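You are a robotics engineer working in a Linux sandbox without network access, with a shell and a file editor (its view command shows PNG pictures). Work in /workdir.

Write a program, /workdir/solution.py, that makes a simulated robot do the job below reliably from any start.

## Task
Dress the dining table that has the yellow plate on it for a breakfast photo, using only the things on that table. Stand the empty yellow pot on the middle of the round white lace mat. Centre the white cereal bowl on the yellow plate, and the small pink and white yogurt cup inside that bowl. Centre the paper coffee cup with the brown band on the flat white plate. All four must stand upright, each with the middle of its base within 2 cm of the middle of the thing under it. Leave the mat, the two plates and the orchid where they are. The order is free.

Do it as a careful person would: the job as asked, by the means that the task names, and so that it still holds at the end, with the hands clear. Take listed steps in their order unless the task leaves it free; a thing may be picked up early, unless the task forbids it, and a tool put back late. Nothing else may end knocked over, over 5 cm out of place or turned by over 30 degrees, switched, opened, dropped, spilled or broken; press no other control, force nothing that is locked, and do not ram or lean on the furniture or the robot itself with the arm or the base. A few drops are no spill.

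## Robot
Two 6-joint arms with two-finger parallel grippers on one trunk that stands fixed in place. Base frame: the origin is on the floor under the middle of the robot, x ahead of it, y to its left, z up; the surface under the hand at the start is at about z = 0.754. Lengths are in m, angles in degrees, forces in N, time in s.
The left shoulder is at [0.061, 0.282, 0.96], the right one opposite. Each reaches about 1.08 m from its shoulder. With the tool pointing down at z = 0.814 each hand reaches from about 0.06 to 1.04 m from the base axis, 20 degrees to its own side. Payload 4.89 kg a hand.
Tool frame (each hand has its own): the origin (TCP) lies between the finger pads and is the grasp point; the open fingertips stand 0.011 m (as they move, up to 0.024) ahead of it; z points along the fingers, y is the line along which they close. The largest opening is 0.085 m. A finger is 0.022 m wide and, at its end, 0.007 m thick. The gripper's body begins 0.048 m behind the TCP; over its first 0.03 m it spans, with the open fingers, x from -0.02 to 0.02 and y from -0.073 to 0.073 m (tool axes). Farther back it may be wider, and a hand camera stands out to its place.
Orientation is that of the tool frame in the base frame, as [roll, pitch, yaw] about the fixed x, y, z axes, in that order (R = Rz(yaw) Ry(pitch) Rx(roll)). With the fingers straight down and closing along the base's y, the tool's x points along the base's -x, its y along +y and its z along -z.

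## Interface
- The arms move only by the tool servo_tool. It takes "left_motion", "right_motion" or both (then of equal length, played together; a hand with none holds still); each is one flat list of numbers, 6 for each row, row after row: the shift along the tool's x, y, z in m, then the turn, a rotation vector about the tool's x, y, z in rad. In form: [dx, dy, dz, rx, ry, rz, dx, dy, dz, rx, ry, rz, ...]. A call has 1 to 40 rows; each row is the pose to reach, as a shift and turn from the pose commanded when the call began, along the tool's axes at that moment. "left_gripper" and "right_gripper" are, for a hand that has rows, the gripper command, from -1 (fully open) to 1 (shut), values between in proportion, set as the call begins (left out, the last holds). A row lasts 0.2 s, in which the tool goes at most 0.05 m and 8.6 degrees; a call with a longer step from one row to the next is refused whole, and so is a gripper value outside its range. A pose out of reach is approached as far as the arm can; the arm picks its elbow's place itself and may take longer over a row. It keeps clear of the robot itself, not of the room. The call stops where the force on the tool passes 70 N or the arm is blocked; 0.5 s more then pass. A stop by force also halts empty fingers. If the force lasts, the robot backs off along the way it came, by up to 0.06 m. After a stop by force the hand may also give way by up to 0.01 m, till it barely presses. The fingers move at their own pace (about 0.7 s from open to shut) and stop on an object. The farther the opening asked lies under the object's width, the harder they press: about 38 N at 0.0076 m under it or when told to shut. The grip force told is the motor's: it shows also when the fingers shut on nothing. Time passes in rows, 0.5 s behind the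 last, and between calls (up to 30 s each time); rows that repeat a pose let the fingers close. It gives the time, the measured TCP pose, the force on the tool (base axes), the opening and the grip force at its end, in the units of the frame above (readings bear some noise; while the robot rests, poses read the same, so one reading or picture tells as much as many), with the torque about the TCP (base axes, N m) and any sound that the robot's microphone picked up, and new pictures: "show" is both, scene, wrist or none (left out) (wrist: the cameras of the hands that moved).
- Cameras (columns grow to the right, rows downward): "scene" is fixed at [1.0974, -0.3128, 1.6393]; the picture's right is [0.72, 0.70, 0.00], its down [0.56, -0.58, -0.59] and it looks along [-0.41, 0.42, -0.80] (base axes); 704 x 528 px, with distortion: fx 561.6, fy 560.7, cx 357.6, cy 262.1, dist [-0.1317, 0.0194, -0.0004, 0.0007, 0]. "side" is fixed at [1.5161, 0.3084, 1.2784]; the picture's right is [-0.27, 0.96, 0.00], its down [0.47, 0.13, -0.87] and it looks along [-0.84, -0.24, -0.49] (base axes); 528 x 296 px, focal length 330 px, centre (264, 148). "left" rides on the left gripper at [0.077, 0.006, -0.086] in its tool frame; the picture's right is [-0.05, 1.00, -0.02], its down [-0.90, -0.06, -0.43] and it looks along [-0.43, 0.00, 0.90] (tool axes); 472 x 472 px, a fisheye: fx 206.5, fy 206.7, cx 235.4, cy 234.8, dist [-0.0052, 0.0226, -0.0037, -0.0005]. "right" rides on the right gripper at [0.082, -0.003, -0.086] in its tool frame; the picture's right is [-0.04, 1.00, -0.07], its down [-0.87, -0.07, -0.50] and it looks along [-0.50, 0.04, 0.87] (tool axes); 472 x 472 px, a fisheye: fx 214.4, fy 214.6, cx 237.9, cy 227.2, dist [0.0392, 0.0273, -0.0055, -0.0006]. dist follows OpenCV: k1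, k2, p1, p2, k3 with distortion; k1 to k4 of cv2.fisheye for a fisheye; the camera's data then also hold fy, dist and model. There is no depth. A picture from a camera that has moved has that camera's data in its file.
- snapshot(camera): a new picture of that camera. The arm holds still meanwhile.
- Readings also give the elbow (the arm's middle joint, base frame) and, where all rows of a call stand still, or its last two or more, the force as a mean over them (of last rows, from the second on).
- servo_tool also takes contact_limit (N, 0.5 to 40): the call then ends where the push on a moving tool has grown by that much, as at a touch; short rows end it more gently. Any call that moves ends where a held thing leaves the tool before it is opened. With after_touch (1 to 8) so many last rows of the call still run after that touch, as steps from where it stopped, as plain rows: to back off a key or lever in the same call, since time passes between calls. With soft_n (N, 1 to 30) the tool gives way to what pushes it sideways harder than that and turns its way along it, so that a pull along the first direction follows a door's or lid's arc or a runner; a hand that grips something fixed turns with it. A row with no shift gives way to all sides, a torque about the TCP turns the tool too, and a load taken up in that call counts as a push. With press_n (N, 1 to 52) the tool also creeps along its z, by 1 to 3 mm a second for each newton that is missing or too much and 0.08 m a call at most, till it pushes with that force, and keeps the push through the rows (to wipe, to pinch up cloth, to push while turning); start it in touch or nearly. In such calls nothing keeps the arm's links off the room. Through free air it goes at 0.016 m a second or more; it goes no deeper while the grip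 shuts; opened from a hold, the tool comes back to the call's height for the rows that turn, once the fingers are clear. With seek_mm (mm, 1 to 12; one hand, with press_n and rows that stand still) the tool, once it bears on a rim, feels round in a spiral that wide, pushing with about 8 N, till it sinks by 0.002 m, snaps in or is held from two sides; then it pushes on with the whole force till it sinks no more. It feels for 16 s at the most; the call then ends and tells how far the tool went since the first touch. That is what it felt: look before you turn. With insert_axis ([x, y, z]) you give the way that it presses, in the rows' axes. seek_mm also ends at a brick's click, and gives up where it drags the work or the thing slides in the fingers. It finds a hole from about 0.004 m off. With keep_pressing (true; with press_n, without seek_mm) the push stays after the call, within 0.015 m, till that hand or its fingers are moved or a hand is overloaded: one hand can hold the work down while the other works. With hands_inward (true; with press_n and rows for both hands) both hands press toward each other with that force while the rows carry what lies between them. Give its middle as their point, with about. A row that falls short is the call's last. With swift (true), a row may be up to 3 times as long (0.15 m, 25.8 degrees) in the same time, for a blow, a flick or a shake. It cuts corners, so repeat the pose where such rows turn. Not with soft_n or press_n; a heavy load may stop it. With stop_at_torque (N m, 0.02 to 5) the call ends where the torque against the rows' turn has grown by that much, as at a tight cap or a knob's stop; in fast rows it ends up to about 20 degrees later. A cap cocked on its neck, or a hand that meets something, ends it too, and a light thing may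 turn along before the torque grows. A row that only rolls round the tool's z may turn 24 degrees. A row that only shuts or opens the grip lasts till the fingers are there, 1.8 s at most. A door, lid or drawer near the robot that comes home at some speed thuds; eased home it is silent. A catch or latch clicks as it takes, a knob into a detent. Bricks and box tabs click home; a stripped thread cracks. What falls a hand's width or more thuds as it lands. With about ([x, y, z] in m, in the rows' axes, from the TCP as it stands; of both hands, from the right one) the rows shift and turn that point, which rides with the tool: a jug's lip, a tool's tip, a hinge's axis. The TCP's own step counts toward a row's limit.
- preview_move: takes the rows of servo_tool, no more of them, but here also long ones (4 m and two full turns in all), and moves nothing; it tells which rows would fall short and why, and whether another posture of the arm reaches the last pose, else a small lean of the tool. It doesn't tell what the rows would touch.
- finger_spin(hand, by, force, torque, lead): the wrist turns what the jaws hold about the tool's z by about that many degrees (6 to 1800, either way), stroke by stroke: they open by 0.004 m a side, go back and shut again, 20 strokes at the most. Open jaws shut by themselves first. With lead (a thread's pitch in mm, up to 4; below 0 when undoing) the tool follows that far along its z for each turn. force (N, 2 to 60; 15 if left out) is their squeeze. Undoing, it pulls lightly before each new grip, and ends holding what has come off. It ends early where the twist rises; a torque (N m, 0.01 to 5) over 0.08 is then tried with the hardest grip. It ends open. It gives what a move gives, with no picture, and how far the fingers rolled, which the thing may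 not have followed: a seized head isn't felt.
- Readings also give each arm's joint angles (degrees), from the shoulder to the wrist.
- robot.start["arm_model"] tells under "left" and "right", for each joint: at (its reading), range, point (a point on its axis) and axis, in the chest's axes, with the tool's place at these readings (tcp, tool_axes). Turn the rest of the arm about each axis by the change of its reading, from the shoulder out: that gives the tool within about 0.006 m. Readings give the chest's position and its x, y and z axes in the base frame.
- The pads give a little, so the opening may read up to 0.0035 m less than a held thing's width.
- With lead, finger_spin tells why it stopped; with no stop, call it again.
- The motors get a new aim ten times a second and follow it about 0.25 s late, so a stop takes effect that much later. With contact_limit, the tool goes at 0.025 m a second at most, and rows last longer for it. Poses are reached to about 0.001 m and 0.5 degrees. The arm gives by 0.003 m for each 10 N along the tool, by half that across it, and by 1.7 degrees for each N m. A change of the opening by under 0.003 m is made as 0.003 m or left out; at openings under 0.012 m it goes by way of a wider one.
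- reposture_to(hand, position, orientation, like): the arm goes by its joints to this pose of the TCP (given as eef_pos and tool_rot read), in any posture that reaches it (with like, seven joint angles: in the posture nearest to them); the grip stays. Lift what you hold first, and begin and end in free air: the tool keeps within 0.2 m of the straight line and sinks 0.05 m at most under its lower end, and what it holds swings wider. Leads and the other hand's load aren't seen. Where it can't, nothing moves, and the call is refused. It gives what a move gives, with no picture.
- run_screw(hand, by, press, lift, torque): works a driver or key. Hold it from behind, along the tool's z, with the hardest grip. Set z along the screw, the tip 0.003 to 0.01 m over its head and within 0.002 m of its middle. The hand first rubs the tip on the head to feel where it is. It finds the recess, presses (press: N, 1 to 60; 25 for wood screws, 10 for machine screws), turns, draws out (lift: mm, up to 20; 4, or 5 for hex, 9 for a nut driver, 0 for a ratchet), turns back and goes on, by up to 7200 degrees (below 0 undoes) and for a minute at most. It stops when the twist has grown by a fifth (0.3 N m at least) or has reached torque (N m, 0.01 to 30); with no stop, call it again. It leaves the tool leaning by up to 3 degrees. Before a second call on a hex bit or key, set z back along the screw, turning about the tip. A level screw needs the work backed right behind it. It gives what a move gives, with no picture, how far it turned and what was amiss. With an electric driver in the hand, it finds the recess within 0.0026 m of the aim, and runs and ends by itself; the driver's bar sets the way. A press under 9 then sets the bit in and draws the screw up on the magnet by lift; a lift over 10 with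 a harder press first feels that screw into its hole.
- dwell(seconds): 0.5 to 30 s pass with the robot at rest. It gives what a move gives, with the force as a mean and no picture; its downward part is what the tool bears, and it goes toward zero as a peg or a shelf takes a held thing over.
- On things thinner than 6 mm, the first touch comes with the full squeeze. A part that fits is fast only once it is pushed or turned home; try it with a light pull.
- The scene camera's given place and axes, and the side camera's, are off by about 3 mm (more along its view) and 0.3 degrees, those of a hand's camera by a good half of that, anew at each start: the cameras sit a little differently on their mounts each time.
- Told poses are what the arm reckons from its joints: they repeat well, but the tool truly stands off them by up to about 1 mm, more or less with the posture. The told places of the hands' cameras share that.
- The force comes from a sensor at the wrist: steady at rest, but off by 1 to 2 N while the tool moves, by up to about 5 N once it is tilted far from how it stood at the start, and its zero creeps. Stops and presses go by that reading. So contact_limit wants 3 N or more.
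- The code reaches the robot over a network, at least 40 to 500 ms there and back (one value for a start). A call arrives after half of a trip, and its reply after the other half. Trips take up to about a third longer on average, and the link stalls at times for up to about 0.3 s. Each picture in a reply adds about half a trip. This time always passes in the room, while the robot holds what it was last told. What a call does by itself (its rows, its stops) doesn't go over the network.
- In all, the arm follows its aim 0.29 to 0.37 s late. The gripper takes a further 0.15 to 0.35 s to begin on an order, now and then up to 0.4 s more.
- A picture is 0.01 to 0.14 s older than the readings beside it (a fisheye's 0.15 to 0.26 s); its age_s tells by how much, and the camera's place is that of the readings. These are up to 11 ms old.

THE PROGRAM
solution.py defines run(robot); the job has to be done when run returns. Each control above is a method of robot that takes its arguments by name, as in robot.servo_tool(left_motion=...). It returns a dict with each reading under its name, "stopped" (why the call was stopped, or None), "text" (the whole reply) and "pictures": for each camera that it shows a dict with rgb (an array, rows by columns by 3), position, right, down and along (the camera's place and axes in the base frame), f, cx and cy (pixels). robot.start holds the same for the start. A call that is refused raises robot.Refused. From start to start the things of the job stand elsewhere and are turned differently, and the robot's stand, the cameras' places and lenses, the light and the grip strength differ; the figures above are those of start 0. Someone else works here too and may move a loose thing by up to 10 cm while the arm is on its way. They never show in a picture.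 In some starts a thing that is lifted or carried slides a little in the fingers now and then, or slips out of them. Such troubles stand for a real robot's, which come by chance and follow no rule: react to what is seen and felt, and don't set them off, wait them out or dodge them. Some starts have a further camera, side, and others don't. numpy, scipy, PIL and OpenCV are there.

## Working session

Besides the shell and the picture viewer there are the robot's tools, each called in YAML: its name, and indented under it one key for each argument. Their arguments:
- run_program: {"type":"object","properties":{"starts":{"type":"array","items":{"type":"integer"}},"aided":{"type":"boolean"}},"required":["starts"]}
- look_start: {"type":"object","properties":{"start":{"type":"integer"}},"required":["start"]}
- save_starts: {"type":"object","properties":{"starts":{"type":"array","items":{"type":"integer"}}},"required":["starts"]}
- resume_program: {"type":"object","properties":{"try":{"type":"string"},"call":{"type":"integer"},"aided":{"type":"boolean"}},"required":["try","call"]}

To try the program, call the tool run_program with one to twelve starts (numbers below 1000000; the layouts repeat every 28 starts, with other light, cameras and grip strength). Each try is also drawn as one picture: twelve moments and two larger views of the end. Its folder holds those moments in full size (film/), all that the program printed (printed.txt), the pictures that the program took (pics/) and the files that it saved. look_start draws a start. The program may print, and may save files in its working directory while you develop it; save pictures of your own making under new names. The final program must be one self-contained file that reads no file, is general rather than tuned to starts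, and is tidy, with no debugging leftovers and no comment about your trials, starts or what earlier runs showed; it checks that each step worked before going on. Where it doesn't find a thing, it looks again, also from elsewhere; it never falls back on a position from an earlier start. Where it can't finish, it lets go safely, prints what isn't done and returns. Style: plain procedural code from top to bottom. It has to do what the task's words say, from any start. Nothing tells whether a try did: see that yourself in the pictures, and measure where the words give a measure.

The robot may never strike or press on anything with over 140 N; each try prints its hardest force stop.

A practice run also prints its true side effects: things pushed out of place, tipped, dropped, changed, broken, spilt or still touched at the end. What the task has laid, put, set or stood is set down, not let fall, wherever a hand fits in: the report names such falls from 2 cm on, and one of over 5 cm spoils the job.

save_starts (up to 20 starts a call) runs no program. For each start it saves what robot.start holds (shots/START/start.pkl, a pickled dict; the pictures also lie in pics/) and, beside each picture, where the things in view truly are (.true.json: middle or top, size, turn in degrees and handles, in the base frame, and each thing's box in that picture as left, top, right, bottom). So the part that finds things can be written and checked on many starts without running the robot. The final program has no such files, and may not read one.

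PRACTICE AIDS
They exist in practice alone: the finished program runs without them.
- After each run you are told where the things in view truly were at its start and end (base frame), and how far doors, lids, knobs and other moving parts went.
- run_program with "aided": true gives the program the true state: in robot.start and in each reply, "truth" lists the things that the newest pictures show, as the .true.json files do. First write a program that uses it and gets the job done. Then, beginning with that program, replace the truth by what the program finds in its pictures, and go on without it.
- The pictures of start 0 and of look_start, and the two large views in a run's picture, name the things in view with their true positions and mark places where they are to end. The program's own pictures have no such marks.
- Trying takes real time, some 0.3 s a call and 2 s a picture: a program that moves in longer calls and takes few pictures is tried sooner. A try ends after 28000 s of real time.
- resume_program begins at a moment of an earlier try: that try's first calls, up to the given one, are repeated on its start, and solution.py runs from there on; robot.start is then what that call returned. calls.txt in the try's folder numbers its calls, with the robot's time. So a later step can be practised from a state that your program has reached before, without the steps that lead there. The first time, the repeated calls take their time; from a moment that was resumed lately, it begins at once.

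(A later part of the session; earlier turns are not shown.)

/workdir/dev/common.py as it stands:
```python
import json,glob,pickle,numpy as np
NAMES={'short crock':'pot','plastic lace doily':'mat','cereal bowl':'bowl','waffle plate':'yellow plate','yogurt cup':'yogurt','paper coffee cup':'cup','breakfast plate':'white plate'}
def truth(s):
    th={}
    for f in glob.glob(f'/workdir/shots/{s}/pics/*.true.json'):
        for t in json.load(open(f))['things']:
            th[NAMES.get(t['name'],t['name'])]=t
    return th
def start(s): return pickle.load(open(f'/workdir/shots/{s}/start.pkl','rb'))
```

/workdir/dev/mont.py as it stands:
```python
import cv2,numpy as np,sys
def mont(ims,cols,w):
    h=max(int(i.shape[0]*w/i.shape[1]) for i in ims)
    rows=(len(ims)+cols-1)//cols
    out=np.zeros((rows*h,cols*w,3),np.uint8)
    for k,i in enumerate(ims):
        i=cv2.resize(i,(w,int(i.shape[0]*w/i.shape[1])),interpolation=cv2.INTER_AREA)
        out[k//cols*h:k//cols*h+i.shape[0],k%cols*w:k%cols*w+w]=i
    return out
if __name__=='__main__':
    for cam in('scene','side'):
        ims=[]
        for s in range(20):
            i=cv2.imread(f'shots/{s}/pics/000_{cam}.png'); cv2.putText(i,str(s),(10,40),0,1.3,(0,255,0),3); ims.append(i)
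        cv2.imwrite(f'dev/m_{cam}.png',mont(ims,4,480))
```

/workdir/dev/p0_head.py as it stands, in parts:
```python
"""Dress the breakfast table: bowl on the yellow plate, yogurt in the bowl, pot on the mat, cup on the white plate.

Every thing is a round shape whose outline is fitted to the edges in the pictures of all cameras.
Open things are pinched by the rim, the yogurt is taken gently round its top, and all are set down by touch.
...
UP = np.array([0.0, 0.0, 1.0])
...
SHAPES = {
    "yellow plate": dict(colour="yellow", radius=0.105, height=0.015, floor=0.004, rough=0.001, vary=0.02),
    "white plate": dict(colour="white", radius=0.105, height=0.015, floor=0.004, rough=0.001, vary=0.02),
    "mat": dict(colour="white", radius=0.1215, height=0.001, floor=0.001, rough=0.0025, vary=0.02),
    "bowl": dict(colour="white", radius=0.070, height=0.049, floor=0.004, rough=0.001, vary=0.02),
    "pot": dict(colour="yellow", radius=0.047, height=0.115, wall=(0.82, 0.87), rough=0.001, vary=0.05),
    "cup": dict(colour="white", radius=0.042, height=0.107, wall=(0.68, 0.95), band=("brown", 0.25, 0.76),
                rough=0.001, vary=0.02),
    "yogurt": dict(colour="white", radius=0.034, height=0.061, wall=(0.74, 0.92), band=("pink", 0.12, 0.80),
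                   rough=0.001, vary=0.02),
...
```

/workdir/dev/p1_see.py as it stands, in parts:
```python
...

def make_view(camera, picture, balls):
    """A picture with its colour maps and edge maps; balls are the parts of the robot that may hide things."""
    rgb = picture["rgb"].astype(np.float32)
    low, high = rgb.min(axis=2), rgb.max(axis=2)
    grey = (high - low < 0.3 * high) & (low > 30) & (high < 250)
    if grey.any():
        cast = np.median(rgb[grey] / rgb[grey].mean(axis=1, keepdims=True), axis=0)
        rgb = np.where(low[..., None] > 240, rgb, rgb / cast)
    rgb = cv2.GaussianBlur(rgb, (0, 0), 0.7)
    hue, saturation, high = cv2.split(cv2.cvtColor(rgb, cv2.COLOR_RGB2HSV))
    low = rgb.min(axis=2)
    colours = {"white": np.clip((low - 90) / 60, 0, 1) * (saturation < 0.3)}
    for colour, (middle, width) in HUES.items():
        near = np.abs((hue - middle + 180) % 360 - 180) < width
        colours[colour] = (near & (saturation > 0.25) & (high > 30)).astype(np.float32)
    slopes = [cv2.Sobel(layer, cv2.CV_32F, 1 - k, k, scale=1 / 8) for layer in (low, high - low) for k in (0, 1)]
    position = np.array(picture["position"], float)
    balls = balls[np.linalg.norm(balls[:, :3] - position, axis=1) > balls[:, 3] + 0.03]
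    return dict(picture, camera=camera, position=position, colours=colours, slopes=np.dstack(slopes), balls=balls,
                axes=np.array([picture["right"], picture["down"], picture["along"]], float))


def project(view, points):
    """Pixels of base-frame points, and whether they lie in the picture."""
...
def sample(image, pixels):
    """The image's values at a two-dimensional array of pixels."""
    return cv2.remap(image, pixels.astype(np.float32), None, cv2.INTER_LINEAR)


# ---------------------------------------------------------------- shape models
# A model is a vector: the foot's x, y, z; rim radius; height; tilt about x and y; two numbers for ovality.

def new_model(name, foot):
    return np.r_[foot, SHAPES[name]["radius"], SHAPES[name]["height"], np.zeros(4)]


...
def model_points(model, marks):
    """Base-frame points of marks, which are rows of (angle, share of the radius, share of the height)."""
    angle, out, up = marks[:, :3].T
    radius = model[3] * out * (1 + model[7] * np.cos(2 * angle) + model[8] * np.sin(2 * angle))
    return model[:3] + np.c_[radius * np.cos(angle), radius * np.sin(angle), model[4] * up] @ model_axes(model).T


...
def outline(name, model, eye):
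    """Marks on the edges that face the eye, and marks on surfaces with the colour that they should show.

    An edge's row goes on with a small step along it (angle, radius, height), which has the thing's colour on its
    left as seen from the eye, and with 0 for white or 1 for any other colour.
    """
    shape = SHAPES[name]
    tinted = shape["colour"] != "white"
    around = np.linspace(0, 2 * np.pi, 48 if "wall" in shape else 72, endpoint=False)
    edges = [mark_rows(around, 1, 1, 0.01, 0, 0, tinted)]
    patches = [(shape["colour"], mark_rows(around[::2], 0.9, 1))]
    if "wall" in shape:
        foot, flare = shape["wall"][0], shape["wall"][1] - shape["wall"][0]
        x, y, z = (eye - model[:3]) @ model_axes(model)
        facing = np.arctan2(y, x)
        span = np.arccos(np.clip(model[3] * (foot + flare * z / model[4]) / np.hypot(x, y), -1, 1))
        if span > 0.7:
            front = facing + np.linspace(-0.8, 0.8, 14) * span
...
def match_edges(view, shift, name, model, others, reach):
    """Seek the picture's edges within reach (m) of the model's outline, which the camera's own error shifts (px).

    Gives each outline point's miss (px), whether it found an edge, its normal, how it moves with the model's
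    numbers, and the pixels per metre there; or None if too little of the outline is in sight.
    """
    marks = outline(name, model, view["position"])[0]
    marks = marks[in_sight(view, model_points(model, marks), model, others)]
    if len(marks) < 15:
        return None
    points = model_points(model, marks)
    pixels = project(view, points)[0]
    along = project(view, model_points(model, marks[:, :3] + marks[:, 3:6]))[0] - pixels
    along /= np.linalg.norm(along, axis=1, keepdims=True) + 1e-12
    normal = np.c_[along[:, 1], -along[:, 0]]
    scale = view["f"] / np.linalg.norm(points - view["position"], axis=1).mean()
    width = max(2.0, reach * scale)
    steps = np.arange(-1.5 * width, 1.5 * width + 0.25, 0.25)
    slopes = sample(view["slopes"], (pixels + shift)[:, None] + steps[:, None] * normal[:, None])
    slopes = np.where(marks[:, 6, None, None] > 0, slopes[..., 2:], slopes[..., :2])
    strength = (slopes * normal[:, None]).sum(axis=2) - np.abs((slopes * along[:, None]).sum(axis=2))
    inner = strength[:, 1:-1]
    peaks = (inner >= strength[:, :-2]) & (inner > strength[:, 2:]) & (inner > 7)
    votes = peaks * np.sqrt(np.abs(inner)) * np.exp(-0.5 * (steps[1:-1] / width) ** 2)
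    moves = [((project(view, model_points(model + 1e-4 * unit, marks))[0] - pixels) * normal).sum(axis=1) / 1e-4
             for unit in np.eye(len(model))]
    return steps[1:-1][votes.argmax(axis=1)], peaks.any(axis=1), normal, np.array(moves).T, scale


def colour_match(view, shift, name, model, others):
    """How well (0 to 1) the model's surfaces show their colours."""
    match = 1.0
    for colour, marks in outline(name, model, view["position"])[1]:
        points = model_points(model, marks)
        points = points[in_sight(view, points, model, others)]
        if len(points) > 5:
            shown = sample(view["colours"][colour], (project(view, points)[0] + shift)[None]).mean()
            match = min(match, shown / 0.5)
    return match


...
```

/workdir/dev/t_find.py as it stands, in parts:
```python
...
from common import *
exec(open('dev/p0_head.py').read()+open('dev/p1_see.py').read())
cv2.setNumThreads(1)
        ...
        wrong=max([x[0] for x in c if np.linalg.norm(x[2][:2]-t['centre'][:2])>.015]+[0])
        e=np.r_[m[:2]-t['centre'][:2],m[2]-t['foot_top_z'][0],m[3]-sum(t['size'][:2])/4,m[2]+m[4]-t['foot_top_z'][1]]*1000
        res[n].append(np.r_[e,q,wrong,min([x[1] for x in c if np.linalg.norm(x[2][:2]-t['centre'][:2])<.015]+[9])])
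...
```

```bash
cd /workdir; cat > dev/t_col.py <<'E'
import sys,time; sys.path.insert(0,'dev')
from common import *
from mont import mont
exec(open('dev/p0_head.py').read()+open('dev/p1_see.py').read().replace('return dict(picture,','return dict(picture,hsv=np.dstack([hue,saturation,high]),bal=rgb,'))
res={}
for s in range(100):
    st=start(s); th=truth(s)
    if 'side' not in st['pictures']: print('no side',s)
    for cam in('scene','side'):
        if cam not in st['pictures']: continue
        v=make_view(cam,st['pictures'][cam],np.zeros((0,4)))
        for n in SHAPES:
            m=new_model(n,np.r_[th[n]['centre'][:2],th[n]['foot_top_z'][0]])
            for col,marks in outline(n,m,v['position'])[1]:
                marks[:,1]*=.8 if marks[0,2]==1 else 1
                px,ok=project(v,model_points(m,marks))
                if ok.sum()>5:
                    c=np.median(sample(v['bal'],px[ok][None])[0],axis=0)
                    h=cv2.cvtColor(c[None,None].astype(np.float32),cv2.COLOR_RGB2HSV)[0,0]
                    res.setdefault((n,col),[]).append(np.r_[(h[0]+180)%360-180,h[1:],c.min(),s,cam=='side'])
np.set_printoptions(precision=2,suppress=True,linewidth=170)
for k,r in res.items():
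    r=np.array(r); print(k,*[np.percentile(r[:,i],[0,4,50,96,100]) for i in range(4)])
r=np.array(res[('yellow plate','yellow')]); r=r[r[:,5]==0]
o=list(r[np.argsort(r[:,1])[:4],4])+list(r[np.argsort(r[:,0])[[0,-1]],4])
print(o)
cv2.imwrite('dev/v.png',mont([cv2.imread(f'shots/{int(s)}/pics/000_scene.png') for s in o],3,440))
E
python3 dev/t_col.py
```

```text
('yellow plate', 'yellow') [ 38.2   49.35  55.89  68.51 137.49] [0.04 0.32 0.47 0.57 0.62] [195.26 213.3  242.56 261.34 280.89] [ 86.74 101.09 126.7  172.3  244.1 ]
('white plate', 'white') [-178.49 -169.71   51.91  170.36  179.48] [0.   0.   0.02 0.06 0.09] [200.68 211.57 244.86 254.83 259.98] [195.56 206.14 238.86 254.62 254.83]
('mat', 'white') [-178.48 -171.44 -145.17  123.32  179.09] [0.   0.   0.04 0.08 0.18] [168.95 195.43 231.66 253.47 258.78] [158.94 184.77 218.56 247.2  254.66]
('bowl', 'white') [-179.36 -170.06   -4.19  176.63  179.83] [0.   0.   0.02 0.08 0.11] [188.71 212.76 247.45 254.83 256.97] [184.08 206.9  239.1  254.66 254.84]
('pot', 'yellow') [35.69 45.16 49.66 54.45 64.67] [0.36 0.5  0.65 0.78 0.85] [ 97.16 113.9  162.43 216.85 252.52] [ 23.61  34.84  55.23  98.12 139.44]
('cup', 'white') [-171.42 -126.21   61.77  151.12  173.38] [0.   0.01 0.04 0.07 0.31] [130.82 157.94 194.27 237.85 254.4 ] [ 89.97 147.74 188.48 229.75 253.29]
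('cup', 'brown') [18.9  22.66 29.33 49.   52.75] [0.15 0.41 0.55 0.65 0.71] [ 48.03  60.14  76.64 158.83 205.78] [18.23 24.29 35.25 63.19 87.12]
('yogurt', 'white') [-175.58 -143.43  -57.8    41.14  175.68] [0.   0.   0.03 0.08 0.12] [196.45 218.04 246.42 254.57 254.8 ] [187.35 206.37 238.27 254.23 254.44]
('yogurt', 'pink') [-100.83  -23.12  -13.39   -4.38    0.64] [0.05 0.33 0.54 0.62 0.7 ] [ 53.62  93.73 124.62 162.19 214.96] [ 28.49  40.34  56.99  92.34 188.46]
[np.float32(30.0), np.float32(77.0), np.float32(93.0), np.float32(36.0), np.float32(95.0), np.float32(30.0)]
```

View /workdir/dev/v.png

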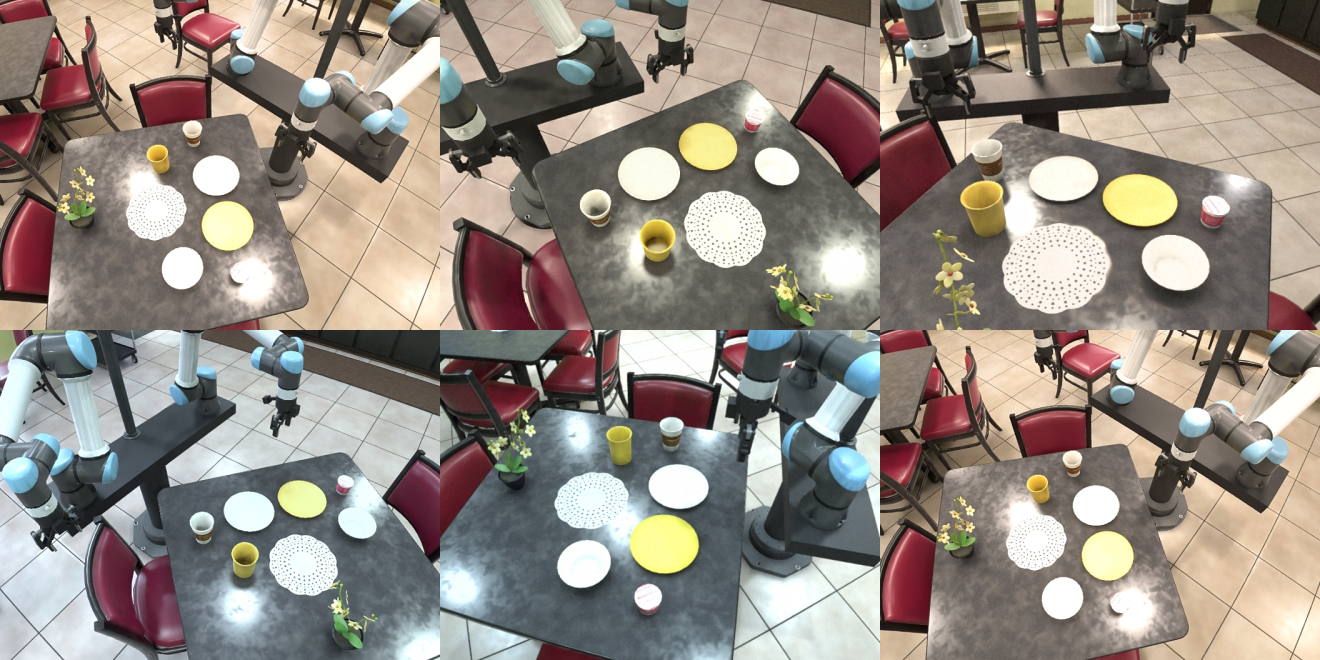

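```bash
cd /workdir; cat > dev/t_col.py <<'E'
import sys,time; sys.path.insert(0,'dev')
from common import *
exec(open('dev/p0_head.py').read()+open('dev/p1_see.py').read())
res={}
for s in range(100):
    st=start(s); th=truth(s)
    for cam,p in st['pictures'].items():
        v=dict(p,axes=np.array([p['right'],p['down'],p['along']]))
        for n in ('yellow plate','white plate','bowl','mat'):
            m=new_model(n,np.r_[th[n]['centre'][:2],th[n]['foot_top_z'][0]])
            for col,marks in outline(n,m,v['position'])[1]:
                marks[:,1]*=.8
                px,ok=project(v,model_points(m,marks))
                if ok.sum()>5:
                    c=np.median(sample(v['rgb'],px[ok][None])[0],axis=0).astype(float)
                    if c.max()>150: res.setdefault((n,col),[]).append([(min(c[:2])-c[2])/c.max(),1-c.min()/c.max(),(c[0]-c[1])/c.max(),c.min(),s])
np.set_printoptions(precision=2,suppress=True,linewidth=170)
for k,r in res.items():
    r=np.array(r); print(k,*[np.percentile(r[:,i],[0,1,5,50,95,99,100]) for i in range(4)])
r=np.array(res[('yellow plate','yellow')]); print(r[np.argsort(r[:,0])[:8]])
r=np.array(res[('white plate','white')]); print(r[np.argsort(-r[:,0])[:4]])
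E
python3 dev/t_col.py
```

```text
('yellow plate', 'yellow') [0.07 0.13 0.23 0.41 0.52 0.55 0.61] [0.07 0.13 0.26 0.44 0.57 0.61 0.63] [-0.14 -0.08 -0.04  0.01  0.11  0.14  0.17] [ 83.    93.76 103.5  137.   185.65 221.03 238.  ]
('white plate', 'white') [-0.18 -0.11 -0.06  0.    0.06  0.09  0.16] [0.   0.   0.   0.04 0.1  0.14 0.18] [-0.15 -0.1  -0.06  0.    0.06  0.08  0.13] [176.   193.47 203.95 238.   255.   255.   255.  ]
('bowl', 'white') [-0.19 -0.11 -0.07  0.    0.05  0.08  0.11] [0.   0.   0.   0.03 0.09 0.12 0.19] [-0.12 -0.11 -0.06  0.    0.05  0.07  0.11] [169.5  182.51 204.65 238.   255.   255.   255.  ]
('mat', 'white') [-0.19 -0.15 -0.1  -0.02  0.07  0.32  0.58] [0.   0.   0.01 0.05 0.14 0.41 0.65] [-0.14 -0.11 -0.08 -0.    0.06  0.1   0.16] [ 65.   122.03 169.35 221.   252.   254.21 255.  ]
[[  0.07   0.07   0.   238.    30.  ]
 [  0.07   0.07   0.01 234.5    7.  ]
 [  0.07   0.07   0.   236.    30.  ]
 [  0.13   0.13   0.   221.5   93.  ]
 [  0.13   0.14  -0.01 205.5   30.  ]
 [  0.13   0.13   0.   221.    28.  ]
 [  0.14   0.14   0.   219.5   13.  ]
 [  0.16   0.3   -0.14 170.    89.  ]]
[[  0.16   0.18   0.02 195.    50.  ]
 [  0.12   0.12   0.   211.     4.  ]
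 [  0.11   0.14   0.03 188.5   92.  ]
 [  0.1    0.13  -0.03 203.    51.  ]]
```

```bash
cd /workdir; python3 - <<'E'
import re
s=open('dev/p1_see.py').read()
a=s.index('    rgb = picture["rgb"].astype'); b=s.index('    position = np.array(picture')
s=s[:a]+'''    rgb = cv2.GaussianBlur(picture["rgb"].astype(np.float32), (0, 0), 0.7)
    hue, saturation, high = cv2.split(cv2.cvtColor(rgb, cv2.COLOR_RGB2HSV))
    low = rgb.min(axis=2)
    yellowness = (rgb[..., :2].min(axis=2) - rgb[..., 2]) / (high + 1)
    colours = {"white": ramp(low, 90, 140) * ramp(yellowness, 0.24, 0.08) * ramp(saturation, 0.4, 0.25),
               "yellow": ramp(yellowness / (1 + (255 - high) / 100), 0.03, 0.16) * ramp(np.abs(hue - 57), 32, 22),
               "brown": ramp(saturation, 0.15, 0.35) * ramp(np.abs(hue - 24), 24, 16),
               "pink": ramp(saturation, 0.15, 0.35) * ramp(np.abs((hue + 195) % 360 - 180), 35, 20)}
    slopes = [cv2.Sobel(layer, cv2.CV_32F, 1 - k, k, scale=1 / 8) for layer in (low, high - 1.2 * low) for k in (0, 1)]
'''+s[b:]
s=s.replace('def make_view(','''def ramp(values, zero, one):
    return np.clip((values - zero) / (one - zero), 0, 1)


def make_view(''')
s=s.replace('; tilt about x and y; two numbers for ovality.','; tilt about x and y.').replace('np.zeros(4)]','0.0, 0.0]')
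s=s.replace('model[3] * out * (1 + model[7] * np.cos(2 * angle) + model[8] * np.sin(2 * angle))','model[3] * out')
s=s.replace('    tinted = shape["colour"] != "white"\n','').replace('0.01, 0, 0, tinted)','0.01, 0, 0, shape.get("tint", 0))')
s=s.replace('and with 0 for white or 1 for any other colour.','and with its tint: 0 if the edge shows by whiteness, 1 if by colour.')
s=s.replace('np.where(marks[:, 6, None, None] > 0, slopes[..., 2:], slopes[..., :2])','slopes[..., :2] + marks[:, 6, None, None] * (slopes[..., 2:] - slopes[..., :2])')
s=s.replace('''[None]).mean()
            match = min(match, shown / 0.5)''','''[None])
            match = min(match, np.percentile(shown, 65))''')
open('dev/p1_see.py','w').write(s)
h=open('dev/p0_head.py').read()
h=h[:h.index('HUES')]
h=h.replace('colour="yellow", radius=0.105','colour="yellow", tint=0.55, radius=0.105').replace('colour="yellow", radius=0.047','colour="yellow", tint=1.0, radius=0.048')
h=h.replace('0.1215','0.123').replace('radius=0.070','radius=0.075').replace('radius=0.042','radius=0.0445').replace('radius=0.034','radius=0.035')
open('dev/p0_head.py','w').write(h)
E
cat > dev/p2_arm.py <<'E'


# ---------------------------------------------------------------- the arms' build
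# A pose is a pair: the TCP's place and the tool's axes as the columns of a matrix.

def arm_sizes(start, hand):
    """The arm's base and link lengths, from the robot's own model."""
    model = start["arm_model"][hand]
    point, axis = np.array(model["point"]), np.array(model["axis"])
    across = axis[1] / np.linalg.norm(axis[1])
    return dict(base=start["chest position"] + point[0],
                upper=np.linalg.norm(np.cross(point[3] - point[1], across)),
                fore=np.linalg.norm(np.cross(point[4] - point[3], across)),
                aside=(point[6] - point[0]) @ across,
                wrist=abs((point[6] - point[5]) @ axis[5]),
                tool=abs((model["tcp"] - point[5]) @ axis[6]))


def posture(arm, pose, opening):
    """The arm at a pose: its stretch (1 is straight), the last joint's roll (degrees) and balls that cover it."""
    place, axes = pose
    wrist = place - arm["tool"] * axes[:, 2]
    x, y = (wrist - arm["base"])[:2]
    heading = np.arctan2(y, x) - np.arcsin(np.clip(arm["aside"] / np.hypot(x, y), -1, 1))
    ahead, across = np.array([np.cos(heading), np.sin(heading), 0]), np.array([-np.sin(heading), np.cos(heading), 0])
    link = np.cross(axes[:, 2], across)
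    link /= np.linalg.norm(link)
    roll = np.degrees(np.arctan2(link @ axes[:, 1], -link @ axes[:, 0]))
    knuckle = wrist - arm["wrist"] * link
    cuff = knuckle - arm["aside"] * across
    out, up = (cuff - arm["base"]) @ ahead, (cuff - arm["base"])[2]
    span = np.hypot(out, up)
    cosine = (arm["upper"] ** 2 + span ** 2 - arm["fore"] ** 2) / (2 * arm["upper"] * span)
    rise = np.arctan2(up, out) + np.arccos(np.clip(cosine, -1, 1))
    elbow = arm["base"] + arm["upper"] * (np.cos(rise) * ahead + np.sin(rise) * UP)
    half, tip = opening / 2, 0.024 - 0.013 * (opening / OPEN) ** 2
    finger = np.array([[0, half + 0.004, tip - 0.009, 0.013], [0, half + 0.005, tip - 0.027, 0.014],
                       [0, half + 0.012, tip - 0.05, 0.022], [0, 0.6 * half + 0.025, tip - 0.072, 0.026],
                       [0, 0.048, -0.075, 0.027]])
    gripper = np.vstack([finger, finger * [1, -1, 1, 1], GRIPPER_BODY])
    links = [(wrist, knuckle, 3, 0.052), (knuckle, cuff, 3, 0.052), (cuff, elbow, 9, 0.055),
             (elbow + arm["aside"] * across, arm["base"] + arm["aside"] * across, 8, 0.065)]
    balls = [np.c_[place + gripper[:, :3] @ axes.T, gripper[:, 3]]]
    balls += [np.linspace(np.r_[first, radius], np.r_[last, radius], count) for first, last, count, radius in links]
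    return span / (arm["upper"] + arm["fore"]), roll, np.vstack(balls)
E
cat >> dev/p0_head.py <<'E'

HANDS = ("left", "right")
OPEN = 0.085
# Balls (x, y, z, radius in the tool frame) that cover the palm, the flange and the hand camera.
GRIPPER_BODY = [[0, 0, -0.09, 0.041], [0, 0, -0.135, 0.043], [0, 0, -0.185, 0.045], [0.09, 0, -0.1, 0.036]]
E
cat > /tmp/e.py <<'E'
import pickle,cv2,sys,numpy as np
sys.path.insert(0,'dev')
from mont import mont
exec(''.join(open(f'dev/{f}.py').read() for f in('p0_head','p1_see','p2_arm')))
L=pickle.load(open('runs/003_start0/log.pkl','rb'))
arms={h:arm_sizes(L[0][1],h) for h in HANDS}; print(arms)
ims=[]
for tag,r in L:
    P={h:posture(arms[h],(np.array(r[h+'_eef_pos']),Rotation.from_euler('xyz',r[h+'_tool_rot'],degrees=True).as_matrix()),r[h+'_opening']) for h in HANDS}
    if tag.endswith('set'): print(tag,[(round(P[h][0],3),round(P[h][1]),r[h+'_joint angles'][3::3]) for h in HANDS])
    for c in r['pictures']:
      if (tag,c) in[('yogurt hover','left'),('pot lift','right'),('cup hover','right'),('yogurt over','scene'),('pot set','scene'),('cup hover','scene')]:
        v=make_view(c,r['pictures'][c],np.vstack([p[2] for p in P.values()]))
        i=v['rgb'][...,::-1].copy()
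        for b in v['balls']:
            d=b[:3]-v['position']; D=np.linalg.norm(d); d/=D; e=np.cross(d,[.1,.2,1]); e/=np.linalg.norm(e); f=np.cross(d,e); a=np.linspace(0,6.28,40)[:,None]
            px,ok=project(v,v['position']+d+np.tan(np.arcsin(b[3]/D))*(e*np.cos(a)+f*np.sin(a)))
            for p in px[ok]: i[int(p[1]),int(p[0])]=(0,255,0)
        ims.append(i[:472,(200 if 'yog' in tag else 0):][:,:472] if c=='scene' else i)
cv2.imwrite('dev/v.png',mont(ims,3,472))
E
python3 /tmp/e.py
```

```text
{'left': {'base': array([0.0601, 0.4198, 0.9602]), 'upper': np.float64(0.42497302489515093), 'fore': np.float64(0.3920060586105764), 'aside': np.float64(-0.13404275145730765), 'wrist': np.float64(0.09999855000000003), 'tool': np.float64(0.24200968)}, 'right': {'base': array([ 0.0601, -0.4202,  0.9602]), 'upper': np.float64(0.42499807766624126), 'fore': np.float64(0.3920093620819881), 'aside': np.float64(0.13397344341375714), 'wrist': np.float64(0.09995706000000004), 'tool': np.float64(0.24206067999999997)}}
bowl set [(np.float64(0.563), -92, [111.6, 91.9]), (np.float64(0.699), 14, [91.4, 14.1])]
yogurt set [(np.float64(0.743), -7, [84.0, 6.7]), (np.float64(0.699), 14, [91.4, 14.1])]
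pot set [(np.float64(0.684), 1, [93.7, -0.8]), (np.float64(0.936), 34, [41.0, 34.2])]
cup set [(np.float64(0.684), 1, [93.7, -0.8]), (np.float64(0.703), -63, [90.8, -62.6])]
```

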